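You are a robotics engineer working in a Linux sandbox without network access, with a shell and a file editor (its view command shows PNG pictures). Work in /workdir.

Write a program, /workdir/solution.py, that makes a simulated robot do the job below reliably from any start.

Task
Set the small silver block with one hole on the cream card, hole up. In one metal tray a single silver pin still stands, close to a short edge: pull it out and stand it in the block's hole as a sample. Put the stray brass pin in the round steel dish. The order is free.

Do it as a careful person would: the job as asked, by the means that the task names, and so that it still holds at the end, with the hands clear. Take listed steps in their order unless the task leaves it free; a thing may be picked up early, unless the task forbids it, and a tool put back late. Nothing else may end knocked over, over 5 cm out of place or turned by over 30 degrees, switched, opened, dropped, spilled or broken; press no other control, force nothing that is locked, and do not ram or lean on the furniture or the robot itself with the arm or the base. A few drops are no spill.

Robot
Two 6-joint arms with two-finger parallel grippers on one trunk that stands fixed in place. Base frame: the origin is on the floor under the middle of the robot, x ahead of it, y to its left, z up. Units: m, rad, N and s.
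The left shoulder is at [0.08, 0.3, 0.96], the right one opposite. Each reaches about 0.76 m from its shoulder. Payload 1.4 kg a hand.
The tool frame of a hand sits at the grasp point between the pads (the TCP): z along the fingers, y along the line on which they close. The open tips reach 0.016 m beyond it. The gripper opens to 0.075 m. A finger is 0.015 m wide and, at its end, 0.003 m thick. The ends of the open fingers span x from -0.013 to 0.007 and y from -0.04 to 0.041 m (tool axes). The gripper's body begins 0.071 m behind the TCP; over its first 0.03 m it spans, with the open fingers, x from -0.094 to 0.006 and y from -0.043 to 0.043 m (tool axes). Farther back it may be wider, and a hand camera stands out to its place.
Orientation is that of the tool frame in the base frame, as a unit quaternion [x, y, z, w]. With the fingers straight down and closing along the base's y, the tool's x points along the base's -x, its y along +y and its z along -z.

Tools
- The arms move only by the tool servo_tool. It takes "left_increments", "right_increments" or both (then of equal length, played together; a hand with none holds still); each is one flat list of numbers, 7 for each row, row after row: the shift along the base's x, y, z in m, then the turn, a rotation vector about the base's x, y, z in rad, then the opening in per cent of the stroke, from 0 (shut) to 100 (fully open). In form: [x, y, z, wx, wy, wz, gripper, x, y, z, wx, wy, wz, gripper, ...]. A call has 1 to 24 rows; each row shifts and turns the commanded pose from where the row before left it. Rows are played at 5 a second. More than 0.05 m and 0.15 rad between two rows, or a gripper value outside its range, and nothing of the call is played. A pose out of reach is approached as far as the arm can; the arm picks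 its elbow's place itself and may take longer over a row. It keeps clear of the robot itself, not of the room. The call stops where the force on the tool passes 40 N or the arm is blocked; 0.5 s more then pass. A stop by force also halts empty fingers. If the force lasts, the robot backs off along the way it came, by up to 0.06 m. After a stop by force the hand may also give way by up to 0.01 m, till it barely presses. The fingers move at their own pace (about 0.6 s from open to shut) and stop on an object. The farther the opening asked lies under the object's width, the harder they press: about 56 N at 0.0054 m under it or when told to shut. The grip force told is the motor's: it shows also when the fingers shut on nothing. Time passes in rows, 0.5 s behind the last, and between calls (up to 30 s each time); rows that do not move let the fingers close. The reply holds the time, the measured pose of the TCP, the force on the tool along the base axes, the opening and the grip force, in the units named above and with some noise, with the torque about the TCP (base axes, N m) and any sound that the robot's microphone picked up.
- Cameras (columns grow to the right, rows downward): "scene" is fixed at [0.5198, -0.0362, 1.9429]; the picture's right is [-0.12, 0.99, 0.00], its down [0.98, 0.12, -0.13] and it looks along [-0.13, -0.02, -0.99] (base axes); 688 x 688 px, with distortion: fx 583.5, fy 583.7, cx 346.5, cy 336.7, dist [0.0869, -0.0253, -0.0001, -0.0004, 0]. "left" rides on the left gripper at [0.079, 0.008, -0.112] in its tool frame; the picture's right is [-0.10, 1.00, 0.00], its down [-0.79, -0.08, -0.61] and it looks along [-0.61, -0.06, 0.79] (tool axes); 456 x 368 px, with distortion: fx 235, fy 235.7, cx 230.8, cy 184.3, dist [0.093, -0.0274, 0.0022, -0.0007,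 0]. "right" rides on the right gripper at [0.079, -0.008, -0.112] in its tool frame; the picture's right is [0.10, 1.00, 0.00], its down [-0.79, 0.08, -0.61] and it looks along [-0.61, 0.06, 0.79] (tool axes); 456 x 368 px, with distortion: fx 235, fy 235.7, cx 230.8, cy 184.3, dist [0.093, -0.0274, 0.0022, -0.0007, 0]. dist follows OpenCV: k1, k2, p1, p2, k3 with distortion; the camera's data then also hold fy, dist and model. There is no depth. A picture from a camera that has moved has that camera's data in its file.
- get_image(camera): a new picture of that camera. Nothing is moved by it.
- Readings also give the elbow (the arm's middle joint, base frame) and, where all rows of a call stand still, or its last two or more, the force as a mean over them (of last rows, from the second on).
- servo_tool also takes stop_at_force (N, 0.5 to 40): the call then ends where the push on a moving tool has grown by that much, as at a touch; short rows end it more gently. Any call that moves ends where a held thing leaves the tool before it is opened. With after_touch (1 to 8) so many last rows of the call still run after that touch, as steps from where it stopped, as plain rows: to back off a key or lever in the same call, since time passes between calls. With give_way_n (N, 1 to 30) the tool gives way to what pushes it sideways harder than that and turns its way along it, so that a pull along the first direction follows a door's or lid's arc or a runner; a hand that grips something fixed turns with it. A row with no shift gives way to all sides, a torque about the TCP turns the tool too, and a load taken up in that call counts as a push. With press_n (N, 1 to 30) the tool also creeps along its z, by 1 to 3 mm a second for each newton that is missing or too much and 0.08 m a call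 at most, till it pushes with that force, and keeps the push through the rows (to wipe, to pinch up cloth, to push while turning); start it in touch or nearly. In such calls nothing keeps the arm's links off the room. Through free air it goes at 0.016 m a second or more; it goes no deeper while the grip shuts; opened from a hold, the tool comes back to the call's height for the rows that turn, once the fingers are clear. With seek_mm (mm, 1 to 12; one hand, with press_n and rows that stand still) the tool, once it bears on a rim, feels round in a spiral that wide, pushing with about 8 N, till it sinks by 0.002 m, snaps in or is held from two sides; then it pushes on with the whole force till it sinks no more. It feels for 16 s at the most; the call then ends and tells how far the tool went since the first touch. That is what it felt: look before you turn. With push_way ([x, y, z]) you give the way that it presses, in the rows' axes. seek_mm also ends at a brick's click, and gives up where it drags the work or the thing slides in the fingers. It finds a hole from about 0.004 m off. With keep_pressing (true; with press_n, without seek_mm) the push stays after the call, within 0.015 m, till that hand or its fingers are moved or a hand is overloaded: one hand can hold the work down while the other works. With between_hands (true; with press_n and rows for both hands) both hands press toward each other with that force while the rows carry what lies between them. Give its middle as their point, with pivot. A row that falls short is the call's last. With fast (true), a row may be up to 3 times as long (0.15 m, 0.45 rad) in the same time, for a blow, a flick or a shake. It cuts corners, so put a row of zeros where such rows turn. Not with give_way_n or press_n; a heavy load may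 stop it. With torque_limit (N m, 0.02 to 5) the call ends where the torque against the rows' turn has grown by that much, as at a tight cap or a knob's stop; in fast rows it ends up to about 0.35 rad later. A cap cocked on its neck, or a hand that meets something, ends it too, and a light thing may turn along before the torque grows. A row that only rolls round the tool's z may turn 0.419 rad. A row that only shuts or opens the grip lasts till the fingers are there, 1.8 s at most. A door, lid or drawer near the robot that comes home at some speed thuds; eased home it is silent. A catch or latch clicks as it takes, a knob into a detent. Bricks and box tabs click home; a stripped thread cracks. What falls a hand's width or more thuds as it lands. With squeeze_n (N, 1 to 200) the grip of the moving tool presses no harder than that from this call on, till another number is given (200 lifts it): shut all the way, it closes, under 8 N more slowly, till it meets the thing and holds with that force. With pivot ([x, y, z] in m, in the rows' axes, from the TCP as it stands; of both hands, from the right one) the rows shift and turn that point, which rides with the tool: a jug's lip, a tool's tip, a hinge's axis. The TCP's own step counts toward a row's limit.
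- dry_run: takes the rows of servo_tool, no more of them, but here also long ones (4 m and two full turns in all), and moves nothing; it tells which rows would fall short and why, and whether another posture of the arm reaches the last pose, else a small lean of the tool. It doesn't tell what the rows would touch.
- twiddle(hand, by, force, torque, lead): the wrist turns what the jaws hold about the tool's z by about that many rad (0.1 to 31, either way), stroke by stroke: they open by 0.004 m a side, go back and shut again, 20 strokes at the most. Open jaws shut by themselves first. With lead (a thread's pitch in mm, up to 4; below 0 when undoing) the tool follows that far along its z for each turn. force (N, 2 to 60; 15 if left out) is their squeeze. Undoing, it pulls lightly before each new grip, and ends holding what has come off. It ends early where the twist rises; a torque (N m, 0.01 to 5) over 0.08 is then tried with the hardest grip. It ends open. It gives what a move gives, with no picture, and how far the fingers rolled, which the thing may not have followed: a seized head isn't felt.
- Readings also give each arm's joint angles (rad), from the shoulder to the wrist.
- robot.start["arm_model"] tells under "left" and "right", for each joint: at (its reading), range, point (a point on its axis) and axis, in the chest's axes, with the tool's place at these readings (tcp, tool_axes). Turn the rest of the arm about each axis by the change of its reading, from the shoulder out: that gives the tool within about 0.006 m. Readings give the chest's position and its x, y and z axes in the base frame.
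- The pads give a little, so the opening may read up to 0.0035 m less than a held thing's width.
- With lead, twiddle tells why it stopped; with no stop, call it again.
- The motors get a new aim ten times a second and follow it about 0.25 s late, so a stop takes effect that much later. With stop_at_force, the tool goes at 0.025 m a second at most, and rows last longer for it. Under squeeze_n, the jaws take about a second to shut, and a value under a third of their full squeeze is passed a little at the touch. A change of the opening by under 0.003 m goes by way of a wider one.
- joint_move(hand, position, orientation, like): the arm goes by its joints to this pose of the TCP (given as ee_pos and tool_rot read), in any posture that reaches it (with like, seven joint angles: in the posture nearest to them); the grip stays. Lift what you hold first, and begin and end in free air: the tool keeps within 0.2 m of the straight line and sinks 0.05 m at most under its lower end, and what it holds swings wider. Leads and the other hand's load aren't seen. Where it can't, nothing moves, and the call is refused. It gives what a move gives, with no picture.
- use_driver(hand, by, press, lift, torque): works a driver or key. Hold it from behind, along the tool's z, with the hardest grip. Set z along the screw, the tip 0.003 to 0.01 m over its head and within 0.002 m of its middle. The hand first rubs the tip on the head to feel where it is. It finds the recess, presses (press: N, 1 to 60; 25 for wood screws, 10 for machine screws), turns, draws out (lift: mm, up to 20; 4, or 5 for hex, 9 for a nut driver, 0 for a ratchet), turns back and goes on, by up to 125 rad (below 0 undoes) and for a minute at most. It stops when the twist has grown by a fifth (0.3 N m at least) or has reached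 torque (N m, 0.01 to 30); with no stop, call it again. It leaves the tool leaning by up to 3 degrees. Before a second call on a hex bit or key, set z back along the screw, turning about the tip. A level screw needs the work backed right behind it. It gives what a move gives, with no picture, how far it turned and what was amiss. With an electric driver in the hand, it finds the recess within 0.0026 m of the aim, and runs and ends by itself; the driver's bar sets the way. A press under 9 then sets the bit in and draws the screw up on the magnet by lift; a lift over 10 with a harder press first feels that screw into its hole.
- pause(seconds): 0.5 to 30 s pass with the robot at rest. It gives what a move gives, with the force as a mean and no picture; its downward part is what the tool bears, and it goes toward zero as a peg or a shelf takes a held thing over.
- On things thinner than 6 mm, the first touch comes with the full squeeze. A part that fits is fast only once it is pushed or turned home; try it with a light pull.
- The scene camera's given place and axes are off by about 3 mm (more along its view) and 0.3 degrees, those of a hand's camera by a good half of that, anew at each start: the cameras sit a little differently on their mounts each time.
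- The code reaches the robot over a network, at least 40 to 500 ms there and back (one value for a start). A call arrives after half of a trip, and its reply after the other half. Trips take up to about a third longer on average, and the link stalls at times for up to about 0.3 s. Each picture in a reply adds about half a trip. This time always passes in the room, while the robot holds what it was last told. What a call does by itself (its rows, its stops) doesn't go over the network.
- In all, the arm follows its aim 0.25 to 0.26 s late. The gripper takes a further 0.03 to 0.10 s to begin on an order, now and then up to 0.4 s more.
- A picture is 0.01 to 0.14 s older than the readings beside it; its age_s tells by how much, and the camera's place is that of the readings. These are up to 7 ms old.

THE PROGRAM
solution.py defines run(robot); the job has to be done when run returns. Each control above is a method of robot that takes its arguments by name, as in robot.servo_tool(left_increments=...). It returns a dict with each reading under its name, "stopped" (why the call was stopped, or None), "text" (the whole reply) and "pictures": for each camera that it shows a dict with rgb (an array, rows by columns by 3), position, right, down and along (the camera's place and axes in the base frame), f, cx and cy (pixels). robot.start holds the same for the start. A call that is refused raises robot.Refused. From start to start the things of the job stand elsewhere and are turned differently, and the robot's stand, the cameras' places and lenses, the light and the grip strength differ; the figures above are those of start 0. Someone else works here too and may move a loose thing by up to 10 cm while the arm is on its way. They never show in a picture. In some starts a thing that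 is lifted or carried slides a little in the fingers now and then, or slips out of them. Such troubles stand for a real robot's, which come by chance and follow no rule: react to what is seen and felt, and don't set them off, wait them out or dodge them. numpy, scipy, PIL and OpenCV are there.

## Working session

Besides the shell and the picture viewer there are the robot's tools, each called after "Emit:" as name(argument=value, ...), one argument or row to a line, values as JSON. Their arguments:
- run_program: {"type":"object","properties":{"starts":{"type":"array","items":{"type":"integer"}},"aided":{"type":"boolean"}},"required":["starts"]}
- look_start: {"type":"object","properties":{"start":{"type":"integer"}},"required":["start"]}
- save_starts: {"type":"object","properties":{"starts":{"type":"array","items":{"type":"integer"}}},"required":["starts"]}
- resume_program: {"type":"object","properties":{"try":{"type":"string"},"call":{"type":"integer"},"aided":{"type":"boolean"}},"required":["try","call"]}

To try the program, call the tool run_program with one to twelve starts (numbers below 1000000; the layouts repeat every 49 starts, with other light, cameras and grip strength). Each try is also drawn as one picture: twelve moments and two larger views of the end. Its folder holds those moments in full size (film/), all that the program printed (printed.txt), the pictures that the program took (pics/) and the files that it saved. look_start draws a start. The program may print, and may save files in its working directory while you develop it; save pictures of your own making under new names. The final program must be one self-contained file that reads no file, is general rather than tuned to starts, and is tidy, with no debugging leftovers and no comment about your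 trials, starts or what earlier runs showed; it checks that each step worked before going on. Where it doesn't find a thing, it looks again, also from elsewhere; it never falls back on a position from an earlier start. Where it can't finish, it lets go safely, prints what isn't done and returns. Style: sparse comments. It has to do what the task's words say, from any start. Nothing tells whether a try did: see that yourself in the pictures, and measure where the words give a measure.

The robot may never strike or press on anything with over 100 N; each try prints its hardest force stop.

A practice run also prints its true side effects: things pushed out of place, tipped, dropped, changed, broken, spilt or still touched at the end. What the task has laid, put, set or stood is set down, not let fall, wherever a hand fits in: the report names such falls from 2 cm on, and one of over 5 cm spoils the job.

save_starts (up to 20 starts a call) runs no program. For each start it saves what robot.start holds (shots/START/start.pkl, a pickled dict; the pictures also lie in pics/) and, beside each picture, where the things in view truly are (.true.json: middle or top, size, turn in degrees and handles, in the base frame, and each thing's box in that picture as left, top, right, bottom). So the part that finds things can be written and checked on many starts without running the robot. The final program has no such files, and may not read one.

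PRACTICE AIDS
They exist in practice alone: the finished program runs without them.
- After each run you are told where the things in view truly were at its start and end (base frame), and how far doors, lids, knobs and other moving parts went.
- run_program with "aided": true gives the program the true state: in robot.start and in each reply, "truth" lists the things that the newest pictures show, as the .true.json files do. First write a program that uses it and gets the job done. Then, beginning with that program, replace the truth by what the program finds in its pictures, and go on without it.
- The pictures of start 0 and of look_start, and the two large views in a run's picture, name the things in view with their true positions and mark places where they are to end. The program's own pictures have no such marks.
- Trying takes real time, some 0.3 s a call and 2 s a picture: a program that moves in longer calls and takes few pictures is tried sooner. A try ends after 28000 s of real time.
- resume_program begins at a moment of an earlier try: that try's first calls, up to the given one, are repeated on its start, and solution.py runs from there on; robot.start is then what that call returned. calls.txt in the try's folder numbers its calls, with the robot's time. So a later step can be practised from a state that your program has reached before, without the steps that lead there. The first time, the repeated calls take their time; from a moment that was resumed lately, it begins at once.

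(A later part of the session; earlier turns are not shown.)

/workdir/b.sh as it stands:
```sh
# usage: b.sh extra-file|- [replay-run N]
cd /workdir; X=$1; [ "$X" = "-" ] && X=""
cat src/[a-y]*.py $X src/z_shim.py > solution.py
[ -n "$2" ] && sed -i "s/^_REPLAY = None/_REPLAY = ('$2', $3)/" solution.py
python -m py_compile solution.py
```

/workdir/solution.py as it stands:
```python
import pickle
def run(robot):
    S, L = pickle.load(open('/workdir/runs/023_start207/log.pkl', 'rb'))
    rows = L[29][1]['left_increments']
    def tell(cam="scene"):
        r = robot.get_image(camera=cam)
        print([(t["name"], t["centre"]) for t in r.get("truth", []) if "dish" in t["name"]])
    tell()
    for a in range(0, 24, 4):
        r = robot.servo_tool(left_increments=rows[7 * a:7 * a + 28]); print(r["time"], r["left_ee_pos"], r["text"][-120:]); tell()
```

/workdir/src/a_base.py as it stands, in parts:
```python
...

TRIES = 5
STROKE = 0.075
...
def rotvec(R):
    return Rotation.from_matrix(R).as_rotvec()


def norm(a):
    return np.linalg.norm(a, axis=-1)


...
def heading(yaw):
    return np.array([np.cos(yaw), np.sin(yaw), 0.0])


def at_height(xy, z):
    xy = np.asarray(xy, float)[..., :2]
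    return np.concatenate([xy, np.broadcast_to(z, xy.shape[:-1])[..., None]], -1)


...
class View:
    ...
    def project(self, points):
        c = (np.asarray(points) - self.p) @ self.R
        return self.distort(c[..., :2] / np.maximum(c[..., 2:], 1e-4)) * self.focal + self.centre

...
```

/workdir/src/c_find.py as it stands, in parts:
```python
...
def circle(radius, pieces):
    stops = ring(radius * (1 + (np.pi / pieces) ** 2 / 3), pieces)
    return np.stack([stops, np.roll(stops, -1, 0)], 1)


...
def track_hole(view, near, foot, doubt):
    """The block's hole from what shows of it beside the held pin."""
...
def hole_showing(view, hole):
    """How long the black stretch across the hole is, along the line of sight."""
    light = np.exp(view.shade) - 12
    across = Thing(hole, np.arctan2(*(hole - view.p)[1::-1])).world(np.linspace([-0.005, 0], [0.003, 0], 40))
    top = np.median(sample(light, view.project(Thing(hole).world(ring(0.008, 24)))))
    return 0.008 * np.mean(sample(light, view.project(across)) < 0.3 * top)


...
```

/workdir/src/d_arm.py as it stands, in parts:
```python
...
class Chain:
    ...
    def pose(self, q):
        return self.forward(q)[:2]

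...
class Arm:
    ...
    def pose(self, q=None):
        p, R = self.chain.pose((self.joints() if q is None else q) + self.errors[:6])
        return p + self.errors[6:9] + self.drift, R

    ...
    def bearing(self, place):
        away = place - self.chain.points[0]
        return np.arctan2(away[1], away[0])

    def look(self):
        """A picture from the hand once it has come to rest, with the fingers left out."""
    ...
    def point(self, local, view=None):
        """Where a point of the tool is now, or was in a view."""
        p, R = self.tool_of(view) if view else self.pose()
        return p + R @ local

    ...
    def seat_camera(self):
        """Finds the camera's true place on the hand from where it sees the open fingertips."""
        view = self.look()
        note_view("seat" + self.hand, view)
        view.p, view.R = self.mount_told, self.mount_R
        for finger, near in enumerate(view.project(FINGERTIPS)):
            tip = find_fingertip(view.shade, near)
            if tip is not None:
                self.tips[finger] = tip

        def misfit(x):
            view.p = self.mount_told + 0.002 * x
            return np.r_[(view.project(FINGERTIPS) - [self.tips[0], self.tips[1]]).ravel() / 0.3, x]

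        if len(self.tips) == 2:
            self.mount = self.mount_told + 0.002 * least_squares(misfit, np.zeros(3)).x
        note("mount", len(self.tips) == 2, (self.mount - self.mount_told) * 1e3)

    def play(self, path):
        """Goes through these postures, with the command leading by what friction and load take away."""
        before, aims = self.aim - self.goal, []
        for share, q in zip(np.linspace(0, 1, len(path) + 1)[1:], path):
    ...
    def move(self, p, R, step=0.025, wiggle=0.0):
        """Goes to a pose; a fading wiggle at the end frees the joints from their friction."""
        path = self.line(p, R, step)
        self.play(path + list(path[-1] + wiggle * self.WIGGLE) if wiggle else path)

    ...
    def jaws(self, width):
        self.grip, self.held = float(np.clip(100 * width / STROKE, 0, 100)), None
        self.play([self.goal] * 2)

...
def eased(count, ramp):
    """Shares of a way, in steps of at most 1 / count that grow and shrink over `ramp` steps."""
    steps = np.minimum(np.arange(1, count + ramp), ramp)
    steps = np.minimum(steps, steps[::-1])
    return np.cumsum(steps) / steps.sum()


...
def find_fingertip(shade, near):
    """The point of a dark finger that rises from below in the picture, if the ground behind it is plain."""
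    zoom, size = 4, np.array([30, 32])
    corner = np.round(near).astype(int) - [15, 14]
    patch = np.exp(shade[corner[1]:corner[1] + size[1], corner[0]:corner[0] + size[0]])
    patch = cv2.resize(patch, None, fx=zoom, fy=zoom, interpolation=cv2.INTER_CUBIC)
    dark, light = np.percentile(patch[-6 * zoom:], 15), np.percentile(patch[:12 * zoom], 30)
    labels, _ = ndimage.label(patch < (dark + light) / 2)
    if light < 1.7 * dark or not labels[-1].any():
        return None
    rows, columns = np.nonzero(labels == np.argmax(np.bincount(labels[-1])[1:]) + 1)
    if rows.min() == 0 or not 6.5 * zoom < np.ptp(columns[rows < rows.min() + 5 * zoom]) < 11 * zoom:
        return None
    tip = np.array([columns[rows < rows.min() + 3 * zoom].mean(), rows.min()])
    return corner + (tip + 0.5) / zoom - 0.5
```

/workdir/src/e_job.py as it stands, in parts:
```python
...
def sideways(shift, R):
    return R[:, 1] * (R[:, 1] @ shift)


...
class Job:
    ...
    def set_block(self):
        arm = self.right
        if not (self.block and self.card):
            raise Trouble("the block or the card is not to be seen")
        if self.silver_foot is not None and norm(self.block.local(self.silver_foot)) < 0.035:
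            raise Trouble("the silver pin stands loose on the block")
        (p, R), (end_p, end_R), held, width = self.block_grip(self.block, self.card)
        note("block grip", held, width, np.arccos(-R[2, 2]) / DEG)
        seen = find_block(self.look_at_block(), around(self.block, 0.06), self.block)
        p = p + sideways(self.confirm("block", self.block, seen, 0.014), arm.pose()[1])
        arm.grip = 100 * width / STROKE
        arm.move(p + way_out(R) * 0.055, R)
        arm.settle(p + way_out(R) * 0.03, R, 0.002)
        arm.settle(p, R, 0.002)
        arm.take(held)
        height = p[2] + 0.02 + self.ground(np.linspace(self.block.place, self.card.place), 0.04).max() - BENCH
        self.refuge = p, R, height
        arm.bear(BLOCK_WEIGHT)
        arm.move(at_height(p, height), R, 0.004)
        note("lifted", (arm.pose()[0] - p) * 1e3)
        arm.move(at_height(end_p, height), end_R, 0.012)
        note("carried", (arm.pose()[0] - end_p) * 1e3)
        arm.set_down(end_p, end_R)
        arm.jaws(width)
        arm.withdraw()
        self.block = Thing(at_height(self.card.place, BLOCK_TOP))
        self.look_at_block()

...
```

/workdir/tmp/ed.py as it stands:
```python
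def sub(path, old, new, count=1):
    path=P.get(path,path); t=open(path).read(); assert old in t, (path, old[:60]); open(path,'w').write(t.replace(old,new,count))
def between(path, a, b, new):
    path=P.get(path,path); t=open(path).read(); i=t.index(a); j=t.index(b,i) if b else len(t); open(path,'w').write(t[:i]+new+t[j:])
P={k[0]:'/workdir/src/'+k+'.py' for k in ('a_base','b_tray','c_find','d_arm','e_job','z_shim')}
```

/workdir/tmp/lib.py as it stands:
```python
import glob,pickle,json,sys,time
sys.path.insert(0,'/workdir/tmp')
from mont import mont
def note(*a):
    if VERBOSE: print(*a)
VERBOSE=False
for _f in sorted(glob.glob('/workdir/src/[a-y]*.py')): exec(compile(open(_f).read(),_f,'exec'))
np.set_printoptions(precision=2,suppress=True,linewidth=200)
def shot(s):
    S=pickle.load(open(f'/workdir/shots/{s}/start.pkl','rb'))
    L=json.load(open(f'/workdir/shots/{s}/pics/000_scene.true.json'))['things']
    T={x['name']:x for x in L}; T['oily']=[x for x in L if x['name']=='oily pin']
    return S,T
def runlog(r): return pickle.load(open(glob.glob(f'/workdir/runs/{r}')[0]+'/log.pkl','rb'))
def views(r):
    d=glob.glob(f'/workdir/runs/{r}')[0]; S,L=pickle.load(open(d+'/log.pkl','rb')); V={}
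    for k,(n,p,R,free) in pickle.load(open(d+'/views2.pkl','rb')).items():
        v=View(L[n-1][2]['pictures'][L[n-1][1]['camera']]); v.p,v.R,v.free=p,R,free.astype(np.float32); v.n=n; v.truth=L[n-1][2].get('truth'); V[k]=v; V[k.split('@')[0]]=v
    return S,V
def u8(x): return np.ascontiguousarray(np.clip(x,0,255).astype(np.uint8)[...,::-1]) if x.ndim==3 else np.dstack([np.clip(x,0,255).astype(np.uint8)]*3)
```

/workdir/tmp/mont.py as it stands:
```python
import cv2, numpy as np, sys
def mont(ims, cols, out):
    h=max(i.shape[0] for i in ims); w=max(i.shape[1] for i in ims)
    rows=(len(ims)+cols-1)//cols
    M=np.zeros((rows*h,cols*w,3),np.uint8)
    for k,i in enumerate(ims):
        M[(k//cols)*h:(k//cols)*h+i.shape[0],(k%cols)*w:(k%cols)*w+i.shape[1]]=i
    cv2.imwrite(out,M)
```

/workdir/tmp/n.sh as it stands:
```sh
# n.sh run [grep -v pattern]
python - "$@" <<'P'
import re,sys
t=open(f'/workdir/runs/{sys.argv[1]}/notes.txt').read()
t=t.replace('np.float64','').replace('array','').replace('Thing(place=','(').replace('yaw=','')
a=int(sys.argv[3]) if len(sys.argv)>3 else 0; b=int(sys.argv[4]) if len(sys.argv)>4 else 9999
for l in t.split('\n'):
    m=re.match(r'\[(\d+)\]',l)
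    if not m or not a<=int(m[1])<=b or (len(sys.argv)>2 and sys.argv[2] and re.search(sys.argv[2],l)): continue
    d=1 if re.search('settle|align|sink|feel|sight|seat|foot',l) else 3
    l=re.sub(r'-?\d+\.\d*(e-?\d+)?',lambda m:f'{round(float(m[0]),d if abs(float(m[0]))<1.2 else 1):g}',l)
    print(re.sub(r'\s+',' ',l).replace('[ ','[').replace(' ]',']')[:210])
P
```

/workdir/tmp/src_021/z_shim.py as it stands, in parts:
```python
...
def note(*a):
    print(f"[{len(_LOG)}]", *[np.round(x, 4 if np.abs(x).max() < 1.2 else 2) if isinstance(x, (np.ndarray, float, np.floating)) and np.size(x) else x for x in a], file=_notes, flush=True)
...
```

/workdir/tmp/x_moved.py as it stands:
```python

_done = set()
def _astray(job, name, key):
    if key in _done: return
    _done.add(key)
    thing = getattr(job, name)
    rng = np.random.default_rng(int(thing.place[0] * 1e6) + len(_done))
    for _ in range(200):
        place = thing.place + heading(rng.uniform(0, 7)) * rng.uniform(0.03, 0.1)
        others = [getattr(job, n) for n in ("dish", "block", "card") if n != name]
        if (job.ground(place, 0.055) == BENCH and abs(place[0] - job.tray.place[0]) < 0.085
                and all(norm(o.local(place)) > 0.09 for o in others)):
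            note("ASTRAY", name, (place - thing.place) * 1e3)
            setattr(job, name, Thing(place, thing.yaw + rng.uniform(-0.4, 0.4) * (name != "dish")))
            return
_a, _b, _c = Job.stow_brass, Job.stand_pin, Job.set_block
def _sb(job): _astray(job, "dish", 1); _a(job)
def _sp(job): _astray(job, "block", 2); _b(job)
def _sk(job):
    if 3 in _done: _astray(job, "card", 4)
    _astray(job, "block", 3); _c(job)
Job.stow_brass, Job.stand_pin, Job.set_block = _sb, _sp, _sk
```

```bash
cd /workdir/tmp; python - <<'E'
from ed import *
sub('e','''        arm.move(at_height(end_p, height), end_R, 0.012)
''','''        # In short legs, since jaws that lose the block may shut on its pin and tow it.
        for share in eased(int(norm(end_p - p) / 0.03) + 1, 1):
            arm.move(at_height(p + share * (end_p - p), height), rot(share * rotvec(end_R @ R.T)) @ R, 0.012)
''')
sub('a','TRIES = 5','TRIES = 6')
E
cd ..; sh b.sh tmp/x_moved.py; sh tmp/n.sh 023_start210 'lying|survey|settle|sink|sight|moving' 130 280 | cut -c1-90
```

```text
[132] width 4.8
[133] foot [15.9 -0.5 38.1]
[148] feel [7.6 -0.1 0.1] 5.2 [-1.2 -0 -2.3]
[150] feel [7.5 -0.1 0.2] 5.6 [-2.5 0.1 -2.5]
[152] feel [6.9 -0 -0] 5.6 [-3.4 0.1 -2.2]
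[154] feel [5.7 0.1 0.2] 5.2 [-3.8 -0.1 -2.5]
[156] feel [4.3 0 0.4] 5.2 [-4.1 -0.2 -2.6]
[158] feel [3.9 -0 0.4] 5.4 [-5.2 -0.4 -2.6]
[160] feel [1 0.1 0.3] 4.2 [-3.7 -0.2 -2.8]
[162] feel [0.1 0.1 0.2] 3.6 [-3.5 -0.6 -2.6]
[164] feel [-0 0 0.3] 3.2 [-4.3 -0.2 -2.7]
[166] feel [-0.4 -0.1 0.2] 2.6 [-5.1 -0 -2.7]
[168] feel [-1 0.7 0.2] 1.8 [-4.9 -0.6 -2.8]
[170] feel [-3.5 0.6 0] 0 [-3.7 -0.8 -2.5]
[171] seat [-5 -0.4 -0.2] [-2.1 -0.2 -3.5]
[172] seat [-5.1 -1 -0.1] [-4.1 0.5 -5.1]
[173] seat [-5.9 -1.4 -0.2] [-4.9 0.8 -6.5]
[174] seat [-6.1 -1.1 -0.2] [-5.3 0.5 -6.5]
[192] feel [12.9 -0 0] 5.4 [-2.7 0.1 -2.4]
[194] feel [11.4 0.1 -0.1] 5.2 [-2.9 0.5 -2.2]
[196] feel [11.2 0.1 0] 5.4 [-4.2 -0.2 -2.7]
[198] feel [10.7 0.2 0.1] 5.2 [-5.2 -0.4 -2.7]
[200] feel [9.2 0.2 0.1] 5.4 [-5.3 -0.3 -2.8]
[202] feel [6.8 0.4 0.1] 5.4 [-4.5 -1.1 -2.7]
[204] feel [4.7 0.4 0.3] 5 [-4.3 -0.7 -2.6]
[206] feel [3.5 0.5 0.1] 5.6 [-4.2 -1.1 -2.8]
[208] feel [1.7 0.5 0.1] 4.8 [-4.3 -0.5 -2.7]
[210] feel [0.7 0.3 0.4] 4 [-4.8 -1.6 -2.7]
[212] feel [0.9 0.3 0.2] 4.4 [-5.5 -1.2 -2.7]
[214] feel [-1.2 0.2 0.2] 1.8 [-4.8 -1.1 -2.7]
[216] feel [-1.7 -0.2 0.1] 1.8 [-5.1 -0.9 -2.8]
[219] feel [-2.4 0.1 0.4] 0.2 [-4.9 -0.5 -2.7]
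[220] seat [-4 1.1 -0.2] [-2.4 -0.9 -3.4]
[221] seat [-4.1 0.1 -0.5] [-4.2 0.3 -4.6]
[222] seat [-3.9 0.2 -0.6] [-5.8 0 -6.5]
[223] seat [-3.6 0.2 -0.5] [-5.9 0.1 -6.7]
[240] feel [10.5 0.2 0.3] 5.4 [-1 -0.1 -2.3]
[242] feel [10.4 0.4 0.5] 5.2 [-2.7 0.1 -2.5]
[244] feel [10.4 0.4 0.5] 5.4 [-4.1 0.1 -2.6]
[246] feel [10.7 0.4 0.3] 5.4 [-5.6 -0.6 -2.6]
[248] feel [9.8 0.3 0.6] 5.4 [-6.5 -0.8 -2.6]
[250] feel [10.1 0.3 0.3] 5.4 [-7.8 -0.5 -3.6]
[252] feel [8.1 0.3 0.4] 5.6 [-7.6 -0.8 -3.6]
[254] feel [6.2 0.3 0.4] 5.6 [-7.3 -0.9 -3.6]
[256] feel [5.9 0.3 0.4] 5.4 [-8.4 -1 -3.7]
[258] feel [4.4 0.3 0.8] 5 [-8.7 -1 -3.6]
[260] feel [3.6 0 0.4] 5.2 [-8.7 -1.3 -4.5]
[262] feel [2.2 -0 0.4] 5.2 [-8.8 -1 -4.5]
[264] feel [1.9 -0.2 0.6] 5.2 [-10.1 -0.9 -4.6]
[266] feel [1.1 -0.3 0.6] 4.8 [-10.8 -0.7 -5.7]
[268] feel [0.1 -0.4 0.6] 3.8 [-11 -0.6 -5.5]
[270] feel [-0.4 -0.6 0.5] 3.6 [-11.3 -0.2 -5.6]
[272] feel [-1.1 -0 0.4] 2.4 [-11.6 -0.4 -5.5]
[274] feel [-1.5 -0.1 0.4] 2 [-12.1 -0.3 -5.5]
[276] feel [-2.7 -0.4 0.5] 0.2 [-11.9 0 -5.5]
[277] seat [-3.9 -0.1 -2.5] [-3.7 0.2 -0.9]
[278] seat [-3.1 0.4 -10.1] [-2 -0.2 -0.1]
[279] seat [-3.1 0.1 -17.7] [-1.7 0.2 -0.1]
```

```bash
cd /workdir/tmp; cat > k29.py <<'E'
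import re,glob,numpy as np,sys
np.set_printoptions(precision=1,suppress=True,linewidth=200)
N=r'-?\d+\.\d*(?:e-?\d+)?'; OK=[];n=0
for f in sorted(sum([glob.glob(f'/workdir/runs/{a}*/notes.txt') for a in sys.argv[1:]],[])):
    feel=[];seat=[]
    for l in list(open(f))+['[0] end']:
        m=re.match(r'\[(\d+)\] (.*)',l)
        if not m or 'moving' in l: continue
        t=m[2]; x=[float(a) for a in re.findall(N,t)]
        if t.startswith(' feel'): feel.append(x); continue
        if t.startswith(' seat'): seat.append(x); continue
        if feel and seat:
            F=np.array(feel); S=np.array(seat); g=F[(F[:,3]>0.6)&(F[:,3]<4)]; n+=1
            c=(g[-2:,0]-g[-2:,3]).mean() if len(g) else np.nan
            if S[-1,2]<-11:
                i=np.argmax(S[:,2]<-2.5); OK.append([S[i,0]-c,F[-1,0]-c,S[i,1],i])
            else: print(f.split('/')[3],'centre %.1f'%c,'end',np.array([F[-1,0]-c,F[-1,1],F[-1,2]]),'x',S[:,0]-c,'y',S[:,1],'z',S[:,2])
        feel=[];seat=[]
OK=np.array(OK); print(n,len(OK),np.isnan(OK[:,0]).sum()); print(np.nanpercentile(OK,[5,25,50,75,95],axis=0))
E
python k29.py 019 020 021 022 023
```

```text
019_start114 centre -0.3 end [ 2.7  0.2 -1.6] x [1.  1.1 1.1 0.8] y [0.9 0.9 0.5 1.1] z [-1.3 -1.6 -1.6 -1.6]
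019_start114 centre -2.6 end [ 1.2 -0.1 -0.8] x [-0.8 -0.7 -0.7 -0.7] y [0.5 0.6 0.1 0.1] z [-0.7 -0.7 -0.9 -0.8]
019_start114 centre -3.5 end [ 1.7  0.2 -0.4] x [-1.2 -1.4 -1.4 -1.4] y [-0.2  0.6  0.4  0.2] z [-0.2 -0.4 -0.5 -0.6]
019_start114 centre -2.7 end [ 0.3 -0.1 -0.4] x [-2.  -1.7 -1.8 -2. ] y [ 0.4  0.   0.3 -0.4] z [-0.6 -0.7 -0.8 -0.9]
019_start114 centre -2.6 end [0.3 0.6 0. ] x [-3.3 -3.3 -3.2 -3.2] y [0.4 0.8 0.3 0.8] z [ 0.1 -0.1  0.1 -0.1]
019_start114 centre -2.3 end [ 1.2 -0.2 -0.3] x [-2.8 -2.6 -2.8 -2.9] y [-0.1 -0.1  0.3  0.3] z [-0.3 -0.4 -0.5 -0.5]
019_start114 centre -1.2 end [ 0.8 -0.8 -0.5] x [-2.3 -3.6 -3.4 -3.5] y [0.4 0.7 0.5 0.6] z [-0.4 -1.  -1.  -1. ]
019_start114 centre -1.3 end [ 0.6  0.1 -0.7] x [-3.  -3.3 -3.2 -3.2] y [-0.9  0.2 -0.1 -0.2] z [-0.3 -0.6 -0.8 -0.7]
020_start114 centre -4.2 end [0.3 0.  0. ] x [-1.7 -2.4 -2.6 -2.6] y [-0.3 -0.8  0.  -0.6] z [-0.1 -0.3 -0.4 -0.5]
020_start114 centre 13.5 end [ 2.4  0.  -2.9] x [4.5 4.8 4.9 5.  5.  5. ] y [-0.3 -0.6 -0.6 -0.5 -0.5 -0.5] z [-5.7 -5.8 -5.8 -5.8 -5.8 -5.8]
020_start114 centre -3.6 end [ 0.2  0.2 -0.1] x [-2.3 -2.4 -2.3 -2.2] y [-0.9 -0.5 -0.8 -0.8] z [-0.2 -0.3 -0.5 -0.6]
020_start114 centre -3.0 end [ 0.5 -0.3 -0.6] x [-0.6 -0.6  0.   0.1] y [ 0.1  0.1 -0.1 -0.2] z [-0.5 -0.5 -0.6 -0.7]
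020_start114 centre -4.4 end [ 2.8  2.4 -0.3] x [1.8 1.9 2.6 3.2] y [ 0.4 -0.1 -0.3 -0.5] z [ 0.  -0.1 -0.2 -0.3]
020_start114 centre 4.0 end [ 2.8 -0.5 -1.7] x [1.7 1.7 2.1 2.3] y [-0.1 -0.1 -0.3 -0.3] z [-1.8 -1.9 -1.9 -1.8]
020_start114 centre nan end [ nan -0.3 -1.6] x [nan nan nan nan] y [-1.2 -0.6 -0.4 -0.6] z [-1.3 -1.4 -1.6 -1.5]
022_start205 centre -0.9 end [ 0.1 -0.4 -2. ] x [-1.3 -3.1 -3.3 -3.3] y [-0.4 -0.4  0.1  0. ] z [-0.3 -0.5 -0.6 -0.6]
023_start207 centre -2.2 end [ 0.5  0.  -0.3] x [-2.9 -3.1 -3.3 -3.3] y [-0.5 -0.9  0.2 -0. ] z [-0.4 -0.6 -0.6 -0.6]
023_start210 centre -2.9 end [-0.6  0.6  0. ] x [-2.1 -2.2 -3.  -3.2] y [-0.4 -1.  -1.4 -1.1] z [-0.2 -0.1 -0.2 -0.2]
023_start210 centre -3.3 end [0.8 0.1 0.4] x [-0.7 -0.8 -0.7 -0.3] y [1.1 0.1 0.2 0.2] z [-0.2 -0.5 -0.6 -0.5]
73 54 1
[[-2.  -1.1 -1.2  0. ]
 [-1.4 -0.8 -0.7  0. ]
 [-0.8 -0.3 -0.4  0. ]
 [-0.4  0.1 -0.1  1. ]
 [-0.2  0.8  0.5  2. ]]
```

```bash
cd /workdir/tmp; python - <<'E'
from ed import *
between('e','    def insert(self','    def stand_pin','''    def cover_hole(self, foot, hole, R):
        """Draws the pin's foot back till it covers the hole; gives the foot's place when it does."""
        arm = self.right
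        frame, goal, middle = rot(UP * arm.bearing(hole)), arm.pose(arm.goal)[0], -0.002
        for _ in range(24):
            view = arm.look()
            showing = hole_showing(view, hole)
            if showing > 0.0025:
                hole = track_hole(view, hole, arm.point(foot, view), 0.001)
            beyond, aside, above = (arm.point(foot, view) - hole) @ frame
            note(" feel", np.array([beyond, aside, above]) * 1e3, showing * 1e3, arm.lag() @ frame * 1e3)
            if showing < 0.0003 or beyond < -0.004 or above < -0.0015:
                break
            if showing < 0.004:
                middle = beyond - showing - 0.0006
            press = 0.001 if above > 0.0006 else np.clip(arm.lag()[2] + 0.0025, 0, 0.001)
            goal = goal - frame @ [0.0015 if showing > 0.0045 else 0.0009, np.clip(0.8 * aside, -0.001, 0.001), press]
            arm.move(goal, R, wiggle=0.6)
        return hole + middle * frame[:, 0]

    def insert(self, foot, hole, R):
        """Brings the pin's foot over the hole and presses lightly; tells whether it sank."""
        arm, top = self.right, hole[2]
        seen = hole  # note(
        hole = self.cover_hole(foot, hole, R)
        ahead, nudge = heading(arm.bearing(hole)), 0.0

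        def push(force, shift, wiggle):
            arm.load = -force
            arm.move(arm.pose()[0] + shift + sideways(hole - arm.point(foot), R), R, 0.002, wiggle)
            note(" seat", (arm.point(foot) - seen) @ rot(UP * arm.bearing(hole)) * 1e3)

        for force in (1.0, 1.5, 2.0, 2.0, 2.0):
            if arm.point(foot)[2] > top - 0.002:
                nudge = np.clip(0.5 * nudge + 1.3 * ahead @ (hole - arm.point(foot)), -0.001 * force, 0.005)
                push(force, nudge * ahead, 0.3 + 0.4 * force)
        for _ in range(6):
            if top - 0.017 < arm.point(foot)[2] < top - 0.002:
                push(0.5, -UP * 0.006, 0.7)
        arm.load = 0.0
        sunk = arm.point(foot)[2] < top - 0.011
        p = arm.pose()[0]
        arm.move(p if sunk else at_height(p, self.refuge[2]), R, 0.004)
        return sunk

''')
E
cd ..; sh b.sh tmp/x_moved.py
```

```text
(no output)
```

Emit:
run_program(
  starts=[207,210,211,212,114,215,216,217],
)

```text
start 207: the program ran to its end; ended at 389 s after 223 calls; force stops 0; side effects: none; picture: runs/026_start207/film.png
truly, at the start (base frame, m): sample stand middle [0.527, -0.307, 0.912], turned 113.0 degrees; route card middle [0.651, -0.266, 0.9], turned -138.0 degrees; marked pin middle [0.565, -0.094, 0.923], turned -131.0 degrees; sample stand hole top [0.527, -0.307, 0.904], turned 113.0 degrees; brass pin middle [0.58, 0.01, 0.922], turned 0.0 degrees; steel dish middle [0.678, 0.191, 0.918], turned -43.0 degrees; oily pin middle [0.668, 0.18, 0.907], turned 44.0 degrees; oily pin middle [0.688, 0.201, 0.907], turned 50.0 degrees; outfeed pin tray middle [0.6, -0.02, 0.909], turned -90.0 degrees
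truly, at the end (base frame, m): sample stand middle [0.652, -0.269, 0.912], turned -177.0 degrees; route card middle [0.652, -0.266, 0.9], turned -138.0 degrees; marked pin middle [0.651, -0.269, 0.924], turned -83.0 degrees; sample stand hole top [0.652, -0.269, 0.904], turned -177.0 degrees; brass pin middle [0.683, 0.189, 0.907], turned 56.0 degrees; steel dish middle [0.678, 0.191, 0.918], turned -43.0 degrees
truly, parts that move: start button slides from 0 (shut) to 4 (open) mm: -0 at the start, -0 to -0 on the way, -0 at the end; focus button slides from 0 (shut) to 4 (open) mm: -0 at the start, -0 to -0 on the way, -0 at the end; laser switch turns from 0 (shut) to 90 (open) degrees: 90 at the start, 90 to 90 on the way, 90 at the end
Trouble: the dish is not where it was.
Trouble: the block is not where it was.

start 210: the program ran to its end; ended at 392 s after 213 calls; force stops 0; side effects: none; picture: runs/026_start210/film.png
truly, at the start (base frame, m): sample stand middle [0.417, -0.235, 0.912], turned -42.0 degrees; route card middle [0.683, -0.21, 0.9], turned 59.0 degrees; marked pin middle [0.515, -0.061, 0.923], turned -131.0 degrees; sample stand hole top [0.417, -0.235, 0.904], turned -42.0 degrees; brass pin middle [0.53, 0.043, 0.922], turned 0.0 degrees; steel dish middle [0.614, 0.266, 0.918], turned -175.0 degrees; oily pin middle [0.613, 0.281, 0.907], turned -88.0 degrees; oily pin middle [0.615, 0.252, 0.907], turned -82.0 degrees; outfeed pin tray middle [0.55, 0.013, 0.909], turned -90.0 degrees
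truly, at the end (base frame, m): sample stand middle [0.686, -0.21, 0.912], turned 8.0 degrees; route card middle [0.685, -0.211, 0.9], turned 60.0 degrees; marked pin middle [0.687, -0.209, 0.924], turned -97.0 degrees; sample stand hole top [0.686, -0.21, 0.904], turned 8.0 degrees; brass pin middle [0.617, 0.265, 0.907], turned 86.0 degrees; steel dish middle [0.614, 0.266, 0.918], turned -175.0 degrees
Trouble: the dish is not where it was.
Trouble: the block is not where it was.

start 211: the program ran to its end; ended at 341 s after 178 calls; force stops 0; side effects: none; picture: runs/026_start211/film.png
truly, at the start (base frame, m): sample stand middle [0.368, -0.099, 0.912], turned 46.0 degrees; route card middle [0.627, -0.058, 0.9], turned -55.0 degrees; marked pin middle [0.494, 0.046, 0.923], turned -131.0 degrees; sample stand hole top [0.368, -0.099, 0.904], turned 46.0 degrees; brass pin middle [0.509, 0.15, 0.922], turned 0.0 degrees; steel dish middle [0.547, 0.319, 0.918], turned 153.0 degrees; oily pin middle [0.541, 0.306, 0.907], turned -114.0 degrees; oily pin middle [0.554, 0.332, 0.907], turned -120.0 degrees; outfeed pin tray middle [0.529, 0.12, 0.909], turned -90.0 degrees
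truly, at the end (base frame, m): sample stand middle [0.626, -0.056, 0.912], turned 114.0 degrees; route card middle [0.627, -0.058, 0.9], turned -55.0 degrees; marked pin middle [0.626, -0.057, 0.924], turned -69.0 degrees; sample stand hole top [0.626, -0.056, 0.904], turned 114.0 degrees; brass pin middle [0.547, 0.322, 0.907], turned 58.0 degrees; steel dish middle [0.547, 0.319, 0.918], turned 153.0 degrees; oily pin middle [0.554, 0.332, 0.907], turned -120.0 degrees; oily pin middle [0.541, 0.306, 0.907], turned -114.0 degrees
Trouble: the dish is not where it was.
Trouble: the block is not where it was.
Trouble: the block is not where it was.

start 212: the program ran to its end; ended at 438 s after 218 calls; force stops 0; side effects: none; picture: runs/026_start212/film.png
truly, at the start (base frame, m): sample stand middle [0.6, -0.364, 0.912], turned -106.0 degrees; route card middle [0.573, -0.133, 0.9], turned -177.0 degrees; sample stand hole top [0.6, -0.364, 0.904], turned -106.0 degrees; brass pin middle [0.634, 0.05, 0.922], turned 0.0 degrees; steel dish middle [0.613, 0.329, 0.918], turned 112.0 degrees; oily pin middle [0.6, 0.324, 0.907], turned -155.0 degrees; oily pin middle [0.627, 0.335, 0.907], turned -161.0 degrees; outfeed pin tray middle [0.654, 0.02, 0.909], turned -90.0 degrees
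truly, at the end (base frame, m): sample stand middle [0.576, -0.134, 0.912], turned -72.0 degrees; route card middle [0.573, -0.133, 0.9], turned -177.0 degrees; marked pin middle [0.576, -0.134, 0.924], turned -126.0 degrees; sample stand hole top [0.576, -0.134, 0.904], turned -72.0 degrees; brass pin middle [0.615, 0.322, 0.907], turned 44.0 degrees; steel dish middle [0.613, 0.329, 0.918], turned 112.0 degrees
Trouble: the dish is not where it was.
Trouble: the block is not where it was.

start 114: the program ran to its end; ended at 806 s after 508 calls; force stops 0; side effects: none; picture: runs/026_start114/film.png
truly, at the start (base frame, m): sample stand middle [0.6, -0.364, 0.912], turned -106.0 degrees; route card middle [0.573, -0.133, 0.9], turned -177.0 degrees; sample stand hole top [0.6, -0.364, 0.904], turned -106.0 degrees; brass pin middle [0.634, 0.05, 0.922], turned 0.0 degrees; steel dish middle [0.613, 0.329, 0.918], turned 112.0 degrees; oily pin middle [0.6, 0.324, 0.907], turned -155.0 degrees; oily pin middle [0.627, 0.335, 0.907], turned -161.0 degrees; outfeed pin tray middle [0.654, 0.02, 0.909], turned -90.0 degrees
truly, at the end (base frame, m): sample stand middle [0.576, -0.137, 0.912], turned -73.0 degrees; route card middle [0.573, -0.133, 0.9], turned -177.0 degrees; sample stand hole top [0.576, -0.137, 0.904], turned -73.0 degrees; brass pin middle [0.614, 0.33, 0.907], turned -162.0 degrees; steel dish middle [0.613, 0.329, 0.918], turned 112.0 degrees
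truly, parts that move: start button slides from 0 (shut) to 4 (open) mm: -0 at the start, -0 to -0 on the way, -0 at the end
Trouble: the dish is not where it was.
Trouble: the block is not where it was.

start 215: the program ran to its end; ended at 367 s after 207 calls; force stops 0; side effects: none; picture: runs/026_start215/film.png
truly, at the start (base frame, m): sample stand middle [0.441, -0.498, 0.912], turned -19.0 degrees; route card middle [0.644, -0.285, 0.9], turned 84.0 degrees; marked pin middle [0.515, -0.182, 0.923], turned -131.0 degrees; sample stand hole top [0.441, -0.498, 0.904], turned -19.0 degrees; brass pin middle [0.53, -0.078, 0.922], turned 0.0 degrees; steel dish middle [0.528, 0.157, 0.918], turned -80.0 degrees; oily pin middle [0.513, 0.154, 0.907], turned 7.0 degrees; oily pin middle [0.542, 0.16, 0.907], turned 13.0 degrees
truly, at the end (base frame, m): sample stand middle [0.644, -0.287, 0.912], turned 1.0 degrees; route card middle [0.644, -0.285, 0.9], turned 85.0 degrees; marked pin middle [0.644, -0.286, 0.924], turned -153.0 degrees; sample stand hole top [0.644, -0.287, 0.904], turned 1.0 degrees; brass pin middle [0.528, 0.159, 0.907], turned -173.0 degrees; steel dish middle [0.528, 0.157, 0.918], turned -80.0 degrees
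truly, parts that move: start button slides from 0 (shut) to 4 (open) mm: -0 at the start, -0 to -0 on the way, -0 at the end; focus button slides from 0 (shut) to 4 (open) mm: -0 at the start, -0 to -0 on the way, -0 at the end; laser switch turns from 0 (shut) to 90 (open) degrees: 90 at the start, 90 to 90 on the way, 90 at the end
Trouble: the dish is not where it was.
Trouble: the block is not where it was.

start 216: the program ran to its end; ended at 386 s after 211 calls; force stops 0; side effects: none; picture: runs/026_start216/film.png
truly, at the start (base frame, m): sample stand middle [0.415, -0.284, 0.912], turned 167.0 degrees; route card middle [0.608, -0.168, 0.9], turned -143.0 degrees; sample stand hole top [0.415, -0.284, 0.904], turned 167.0 degrees; brass pin middle [0.53, 0.127, 0.922], turned 0.0 degrees; steel dish middle [0.636, 0.353, 0.918], turned 148.0 degrees; outfeed pin tray middle [0.55, 0.097, 0.909], turned -90.0 degrees; oily pin middle [0.628, 0.341, 0.907], turned -119.0 degrees; oily pin middle [0.644, 0.366, 0.907], turned -125.0 degrees; start button middle [0.695, -0.612, 0.962], slid to -0.0 (shut 0.0, open 0.004); focus button middle [0.695, -0.67, 0.962], slid to -0.0 (shut 0.0, open 0.004); park button middle [0.695, -0.728, 0.962], slid to -0.0 (shut 0.0, open 0.004)
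truly, at the end (base frame, m): sample stand middle [0.611, -0.17, 0.912], turned -144.0 degrees; route card middle [0.608, -0.168, 0.9], turned -143.0 degrees; sample stand hole top [0.611, -0.17, 0.904], turned -144.0 degrees; brass pin middle [0.645, 0.354, 0.907], turned 80.0 degrees; steel dish middle [0.636, 0.353, 0.918], turned 148.0 degrees
truly, parts that move: start button slides from 0 (shut) to 4 (open) mm: -0 at the start, -0 to -0 on the way, -0 at the end; focus button slides from 0 (shut) to 4 (open) mm: -0 at the start, -0 to -0 on the way, -0 at the end; park button slides from 0 (shut) to 4 (open) mm: -0 at the start, -0 to -0 on the way, -0 at the end; laser switch turns from 0 (shut) to 90 (open) degrees: 90 at the start, 90 to 90 on the way, 90 at the end
Trouble: the dish is not where it was.
Trouble: the block is not where it was.

start 217: the program ran to its end; ended at 414 s after 200 calls; force stops 0; side effects: none; picture: runs/026_start217/film.png
truly, at the start (base frame, m): sample stand middle [0.448, -0.266, 0.912], turned -17.0 degrees; route card middle [0.462, -0.057, 0.9], turned 169.0 degrees; marked pin middle [0.455, 0.046, 0.923], turned -131.0 degrees; sample stand hole top [0.448, -0.266, 0.904], turned -17.0 degrees; brass pin middle [0.47, 0.15, 0.922], turned 0.0 degrees; steel dish middle [0.546, 0.351, 0.918], turned 69.0 degrees; oily pin middle [0.533, 0.356, 0.907], turned 162.0 degrees; outfeed pin tray middle [0.49, 0.12, 0.909], turned -90.0 degrees; oily pin middle [0.56, 0.346, 0.907], turned 156.0 degrees
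truly, at the end (base frame, m): sample stand middle [0.465, -0.075, 0.912], turned -14.0 degrees; route card middle [0.462, -0.057, 0.9], turned 169.0 degrees; marked pin middle [0.464, -0.074, 0.924], turned -166.0 degrees; sample stand hole top [0.465, -0.075, 0.904], turned -14.0 degrees; brass pin middle [0.551, 0.349, 0.907], turned -26.0 degrees; steel dish middle [0.545, 0.349, 0.918], turned 69.0 degrees; oily pin middle [0.533, 0.355, 0.907], turned 162.0 degrees; oily pin middle [0.56, 0.344, 0.907], turned 155.0 degrees
truly, parts that move: start button slides from 0 (shut) to 4 (open) mm: -0 at the start, -0 to -0 on the way, -0 at the end; focus button slides from 0 (shut) to 4 (open) mm: -0 at the start, -0 to -0 on the way, -0 at the end
Trouble: the dish is not where it was.
Trouble: the block is not where it was.
Trouble: the right hand has lost its hold.
```

```bash
cd /workdir; python tmp/sum.py 026 | sed 's/TROUBLE the//g; s/is not where it was/?/g'; cd tmp; python k29.py 026
```

```text
start114 NOMOUNT 0,0,0; NOMOUNT 0,0,0; m3,-0,-1; pin -0,1; dish 38,54; [32]  dish ?; pin 1,1; dish -1,-0; m-11,-2,12; pin 0.20/0.05; tilt 50; feel n=14 from 0.7,0.4 to -4.3,-1.4,-0.1 show 3.4 seat -1 -1 -1 -1 -1; feel n=19 from 8.6,-0.4 to -4.7,-0.4,-0.5 show 3.2 seat -1 -1 -1 -1 -1; feel n=13 from 5.3,-0.0 to -1.5,0.2,-0.4 show 0.0 seat -1 -1 -1 -1 -1; feel n=17 from 9.5,-0.4 to -1.2,0.3,-0.5 show 0.0 seat -1 -1 -1 -1 -1; feel n=19 from 7.1,-0.2 to -5.1,-0.5,-0.5 show 3.0 seat -1 -1 -1 -1 -1; feel n=16 from 5.4,-0.8 to -0.9,-0.4,-0.2 show 0.0 seat -6 -15 -20; empty 0.0; block NONE; [444]  block ?; empty 0.0; block -3,-4; empty 0.0; block -4,-2
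start207 m-1,2,-0; pin -1,-0; dish -2,-67; [33]  dish ?; pin -1,1; dish 5,-4; NOMOUNT 0,0,0; m-2,2,0; pin 0.13/0.07; tilt 34; feel n=11 from 8.4,-0.4 to -1.8,-0.1,-2.2 show 0.0 seat -5 -8 -11 -14 -17 -20; block -21,-34; [166]  block ?; block 2,3; block 2,5; empty 0.0
start210 m-2,-0,2; pin -0,2; dish -3,-55; [30]  dish ?; pin -0,-1; dish 5,-1; m-6,2,3; pin 0.21/0.09; tilt 28; feel n=12 from 7.6,0.4 to -2.0,0.1,-0.5 show 0.0 seat -3 -10 -17 -20; block NONE; [156]  block ?; block 0,2; block -3,3; empty 0.0
start211 m-2,1,1; pin 0,1; dish -46,-54; [28]  dish ?; pin 0,-0; dish -1,3; m-2,-1,0; pin 0.18/0.05; tilt 34; feel n=8 from 6.4,0.5 to -1.8,-0.5,-1.0 show 0.0 seat -2 -7 -13 -17; block NONE; [139]  block ?; block NONE; [144]  block ?; block NONE
start212 m-0,1,2; pin -0,1; dish -39,-46; [31]  dish ?; pin 0,-1; dish -0,2; NOMOUNT 0,0,0; m1,2,-2; pin 0.16/0.05; tilt 48; feel n=11 from 8.2,-0.1 to 0.5,0.3,-0.8 show 0.0 seat -4 -13 -17; block NONE; [156]  block ?; empty 0.0; block -2,2; empty 0.0; empty 0.0; block -1,1
start215 NOMOUNT 0,0,0; m1,0,-0; pin 1,0; dish NONE; [31]  dish ?; pin 1,1; dish 1,0; m-2,1,5; pin 0.17/0.08; tilt 28; feel n=12 from 8.0,-0.5 to -2.5,0.6,-1.6 show 0.2 seat -2 -9 -14 -17; block NONE; [150]  block ?; block -1,4; empty 0.0; empty 0.0; block 1,2; empty 0.0
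start216 m1,2,-1; pin -0,-1; dish 47,4; [28]  dish ?; pin -1,-2; dish -3,2; m1,1,-3; pin 0.19/0.04; tilt 32; feel n=11 from 10.9,-0.5 to 0.1,0.1,0.1 show 0.0 seat -2 -4 -12 -20; block NONE; [154]  block ?; block -1,-0; block 1,2
start217 m1,2,-1; pin 0,0; dish 44,15; [29]  dish ?; pin 0,0; dish 2,1; m-0,1,1; pin 0.18/0.08; tilt 28; feel n=12 from 6.0,-0.6 to -1.7,-0.2,-1.8 show 0.0 seat -6 -15 -20; block NONE; [154]  block ?; empty 0.0; block -2,-2; block -1,-1; [196] STOPPED time: 404.2; [196]  right hand has lost its hold
026_start114 centre -6.7 end [ 2.4 -1.4 -0.1] x [-0.  -0.3 -0.4 -0.2 -0. ] y [-0.6 -0.7 -0.1  0.4 -0.1] z [-0.6 -0.7 -0.9 -0.8 -0.8]
026_start114 centre -7.7 end [ 3.  -0.4 -0.5] x [1.9 2.5 2.4 2.4 2.4] y [ 0.3  0.6 -0.1  0.7 -0. ] z [-1.  -1.  -1.2 -1.2 -1.2]
026_start114 centre -2.7 end [ 1.2  0.2 -0.4] x [-1.1 -0.8  0.4  0.7  0.9] y [ 0.2 -0.2 -0.2 -0.2 -0.2] z [-0.7 -0.7 -0.9 -0.9 -0.9]
026_start114 centre -2.6 end [ 1.4  0.3 -0.5] x [-0.5 -0.3 -0.3 -0.8 -0.8] y [1.6 1.8 1.1 2.1 1.6] z [-0.9 -0.8 -1.  -1.  -1.1]
026_start114 centre -7.7 end [ 2.5 -0.5 -0.5] x [0.6 1.  0.9 1.1 1. ] y [1.8 2.6 1.9 2.5 2. ] z [-0.8 -0.5 -1.  -1.  -0.9]
13 8 0
[[-2.1 -0.8 -1.   0. ]
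 [-1.4 -0.6 -0.9  0. ]
 [-1.   0.4 -0.3  0. ]
 [-0.6  0.9  0.9  1. ]
 [-0.3  1.2  1.3  1. ]]
```

```bash
cd /workdir/tmp; cat > k30.py <<'E'
from lib import *
ims=[]
for r in sys.argv[1:]:
    S,V=views(r); S,L=runlog(r)
    class Rb: start=S
    arm=Arm(Rb,'right')
    for k,v in V.items():
        if k.startswith('seatright@'):
            v.p,v.R=arm.mount_told,arm.mount_R; im=cv2.resize(u8(v.rgb),None,fx=3,fy=3,interpolation=cv2.INTER_CUBIC)
            op=[x[2]['right_opening'] for x in L[:v.n] if x[0]=='servo_tool'][-1]
            for near in v.project(FINGERTIPS):
                t=find_fingertip(v.shade,near); print(r,k,op,near,t, v.focal)
                cv2.circle(im,tuple((near*3+1).astype(int)),3,(255,0,0),-1)
                if t is not None: cv2.circle(im,tuple((t*3+1).astype(int)),3,(0,0,255),-1)
            ims.append(im[330:660,390:1000])
mont(ims,3,'m.png')
E
python k30.py 026_start114 021_start114 026_start210; grep -h mount ../runs/02[1-6]*/notes.txt | grep True | sed 's/.*\[//; s/\]//' | python -c "
import sys,numpy as np
X=np.array([[float(a) for a in l.split()] for l in sys.stdin]); a=X@[-.61,0,.79]; b=X@[-.79,0,-.61]
print(len(X),np.sort(a).round(1)[[0,1,2,3,-6,-5,-4,-3,-2,-1]],a.mean(),np.median(abs(a-a.mean()))*1.48,b.mean(),b.std(),X[:,1].std())"
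```

```text
026_start114 seatright@88 0.0749 [166.11 145.11] [162.01 144.62] [235.  235.7]
026_start114 seatright@88 0.0749 [293.56 156.25] [306.93 144.88] [235.  235.7]
021_start114 seatright@49 0.0749 [166.11 145.11] [162.01 144.62] [235.  235.7]
021_start114 seatright@49 0.0749 [293.56 156.25] None [235.  235.7]
021_start114 seatright@51 0.0749 [166.11 145.11] [162.   144.62] [235.  235.7]
021_start114 seatright@51 0.0749 [293.56 156.25] [290.11 155.88] [235.  235.7]
026_start210 seatright@89 0.0752 [168.95 147.03] [163.83 139.12] [235.  235.7]
026_start210 seatright@89 0.0752 [295.61 157.88] [296.61 151.12] [235.  235.7]
80 [-5.1 -4.5 -3.2 -3.   4.1  4.1  5.3  6.2  6.2 16.1] 0.7641622000000001 2.2223680000000003 0.17502442499999998 1.2153772273888854 1.1931891763017926
```

View /workdir/tmp/m.png

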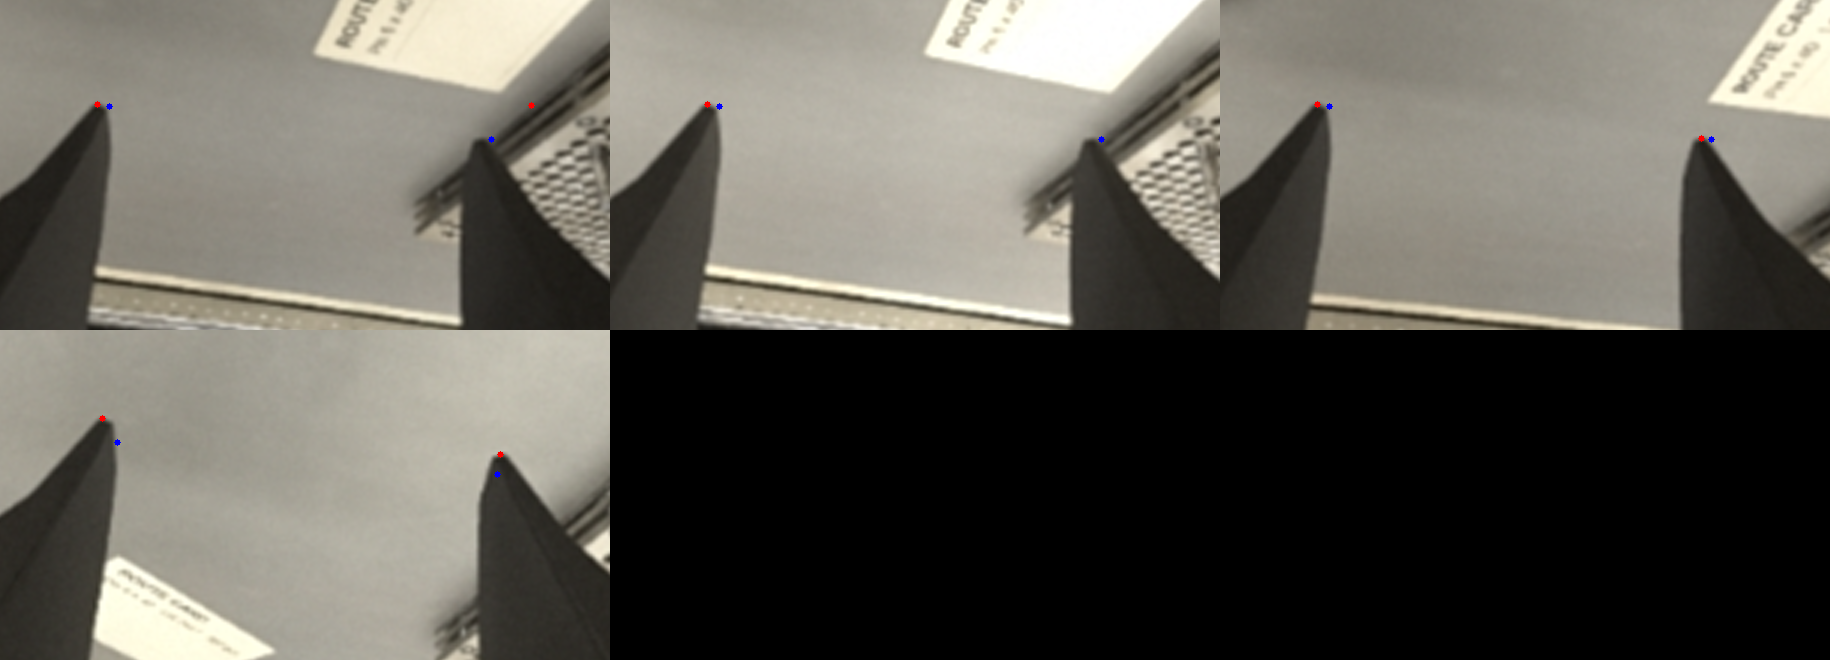

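```bash
cd /workdir/tmp; python - <<'E'
from ed import *
sub('d','''    if rows.min() == 0 or not 6.5 * zoom < np.ptp(columns[rows < rows.min() + 5 * zoom]) < 11 * zoom:
        return None
''','''    end = columns[rows < rows.min() + 5 * zoom]
    if min(rows.min(), end.min(), zoom * size[0] - 1 - end.max()) == 0 or not 6.5 < np.ptp(end) / zoom < 11:
        return None
''')
sub('d','''        if len(self.tips) == 2:
            self.mount = self.mount_told + 0.002 * least_squares(misfit, np.zeros(3)).x
''','''        if len(self.tips) == 2:
            fit = least_squares(misfit, np.zeros(3))
            if fit.cost < 20:
                self.mount = self.mount_told + 0.002 * fit.x
            else:
                self.tips = {}
''')
E
cat > k31.py <<'E'
from lib import *
import os
C=[]
for d in sorted(glob.glob('/workdir/runs/02[1236]_*')):
    r=os.path.basename(d); S,V=views(r)
    class Rb: start=S
    for hand in ('left','right'):
        arm=Arm(Rb,hand); tips={}
        for k,v in V.items():
            if k.startswith(f'seat{hand}@'):
                v.p,v.R=arm.mount_told,arm.mount_R; w=v
                for i,near in enumerate(v.project(FINGERTIPS)):
                    t=find_fingertip(v.shade,near)
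                    if t is not None: tips[i]=t
        if len(tips)<2: print(r,hand,'none'); continue
        def misfit(x):
            w.p = arm.mount_told + 0.002 * x
            return np.r_[(w.project(FINGERTIPS) - [tips[0], tips[1]]).ravel() / 0.3, x]
        C.append(least_squares(misfit,np.zeros(3)).cost)
print(len(C),np.sort(C)[-8:])
E
python k31.py; cd ..; cat > tmp/x_drop.py <<'E'

_dropped = set()
_mv = Arm.move
def _move(arm, p, R, step=0.025, wiggle=0.0):
    if arm.hand == "left" and arm.held and step == 0.015 and not _dropped:
        _dropped.add(1)
        p0, R0 = arm.pose()
        share = (int(p0[0] * 1e6) % 10) / 9
        note("DROP", share)
        _mv(arm, p0 + share * (p - p0), rot(share * rotvec(R @ R0.T)) @ R0, step)
        held = arm.held
        arm.jaws(held + 0.01); arm.grip = 0.0; arm.play([arm.goal] * 4); arm.held = held
    _mv(arm, p, R, step, wiggle)
Arm.move = _move
E
sh b.sh tmp/x_drop.py
```

```text
026_start114 right none
79 [2.51 2.81 2.88 3.11 4.47 4.87 7.16 7.17]
```

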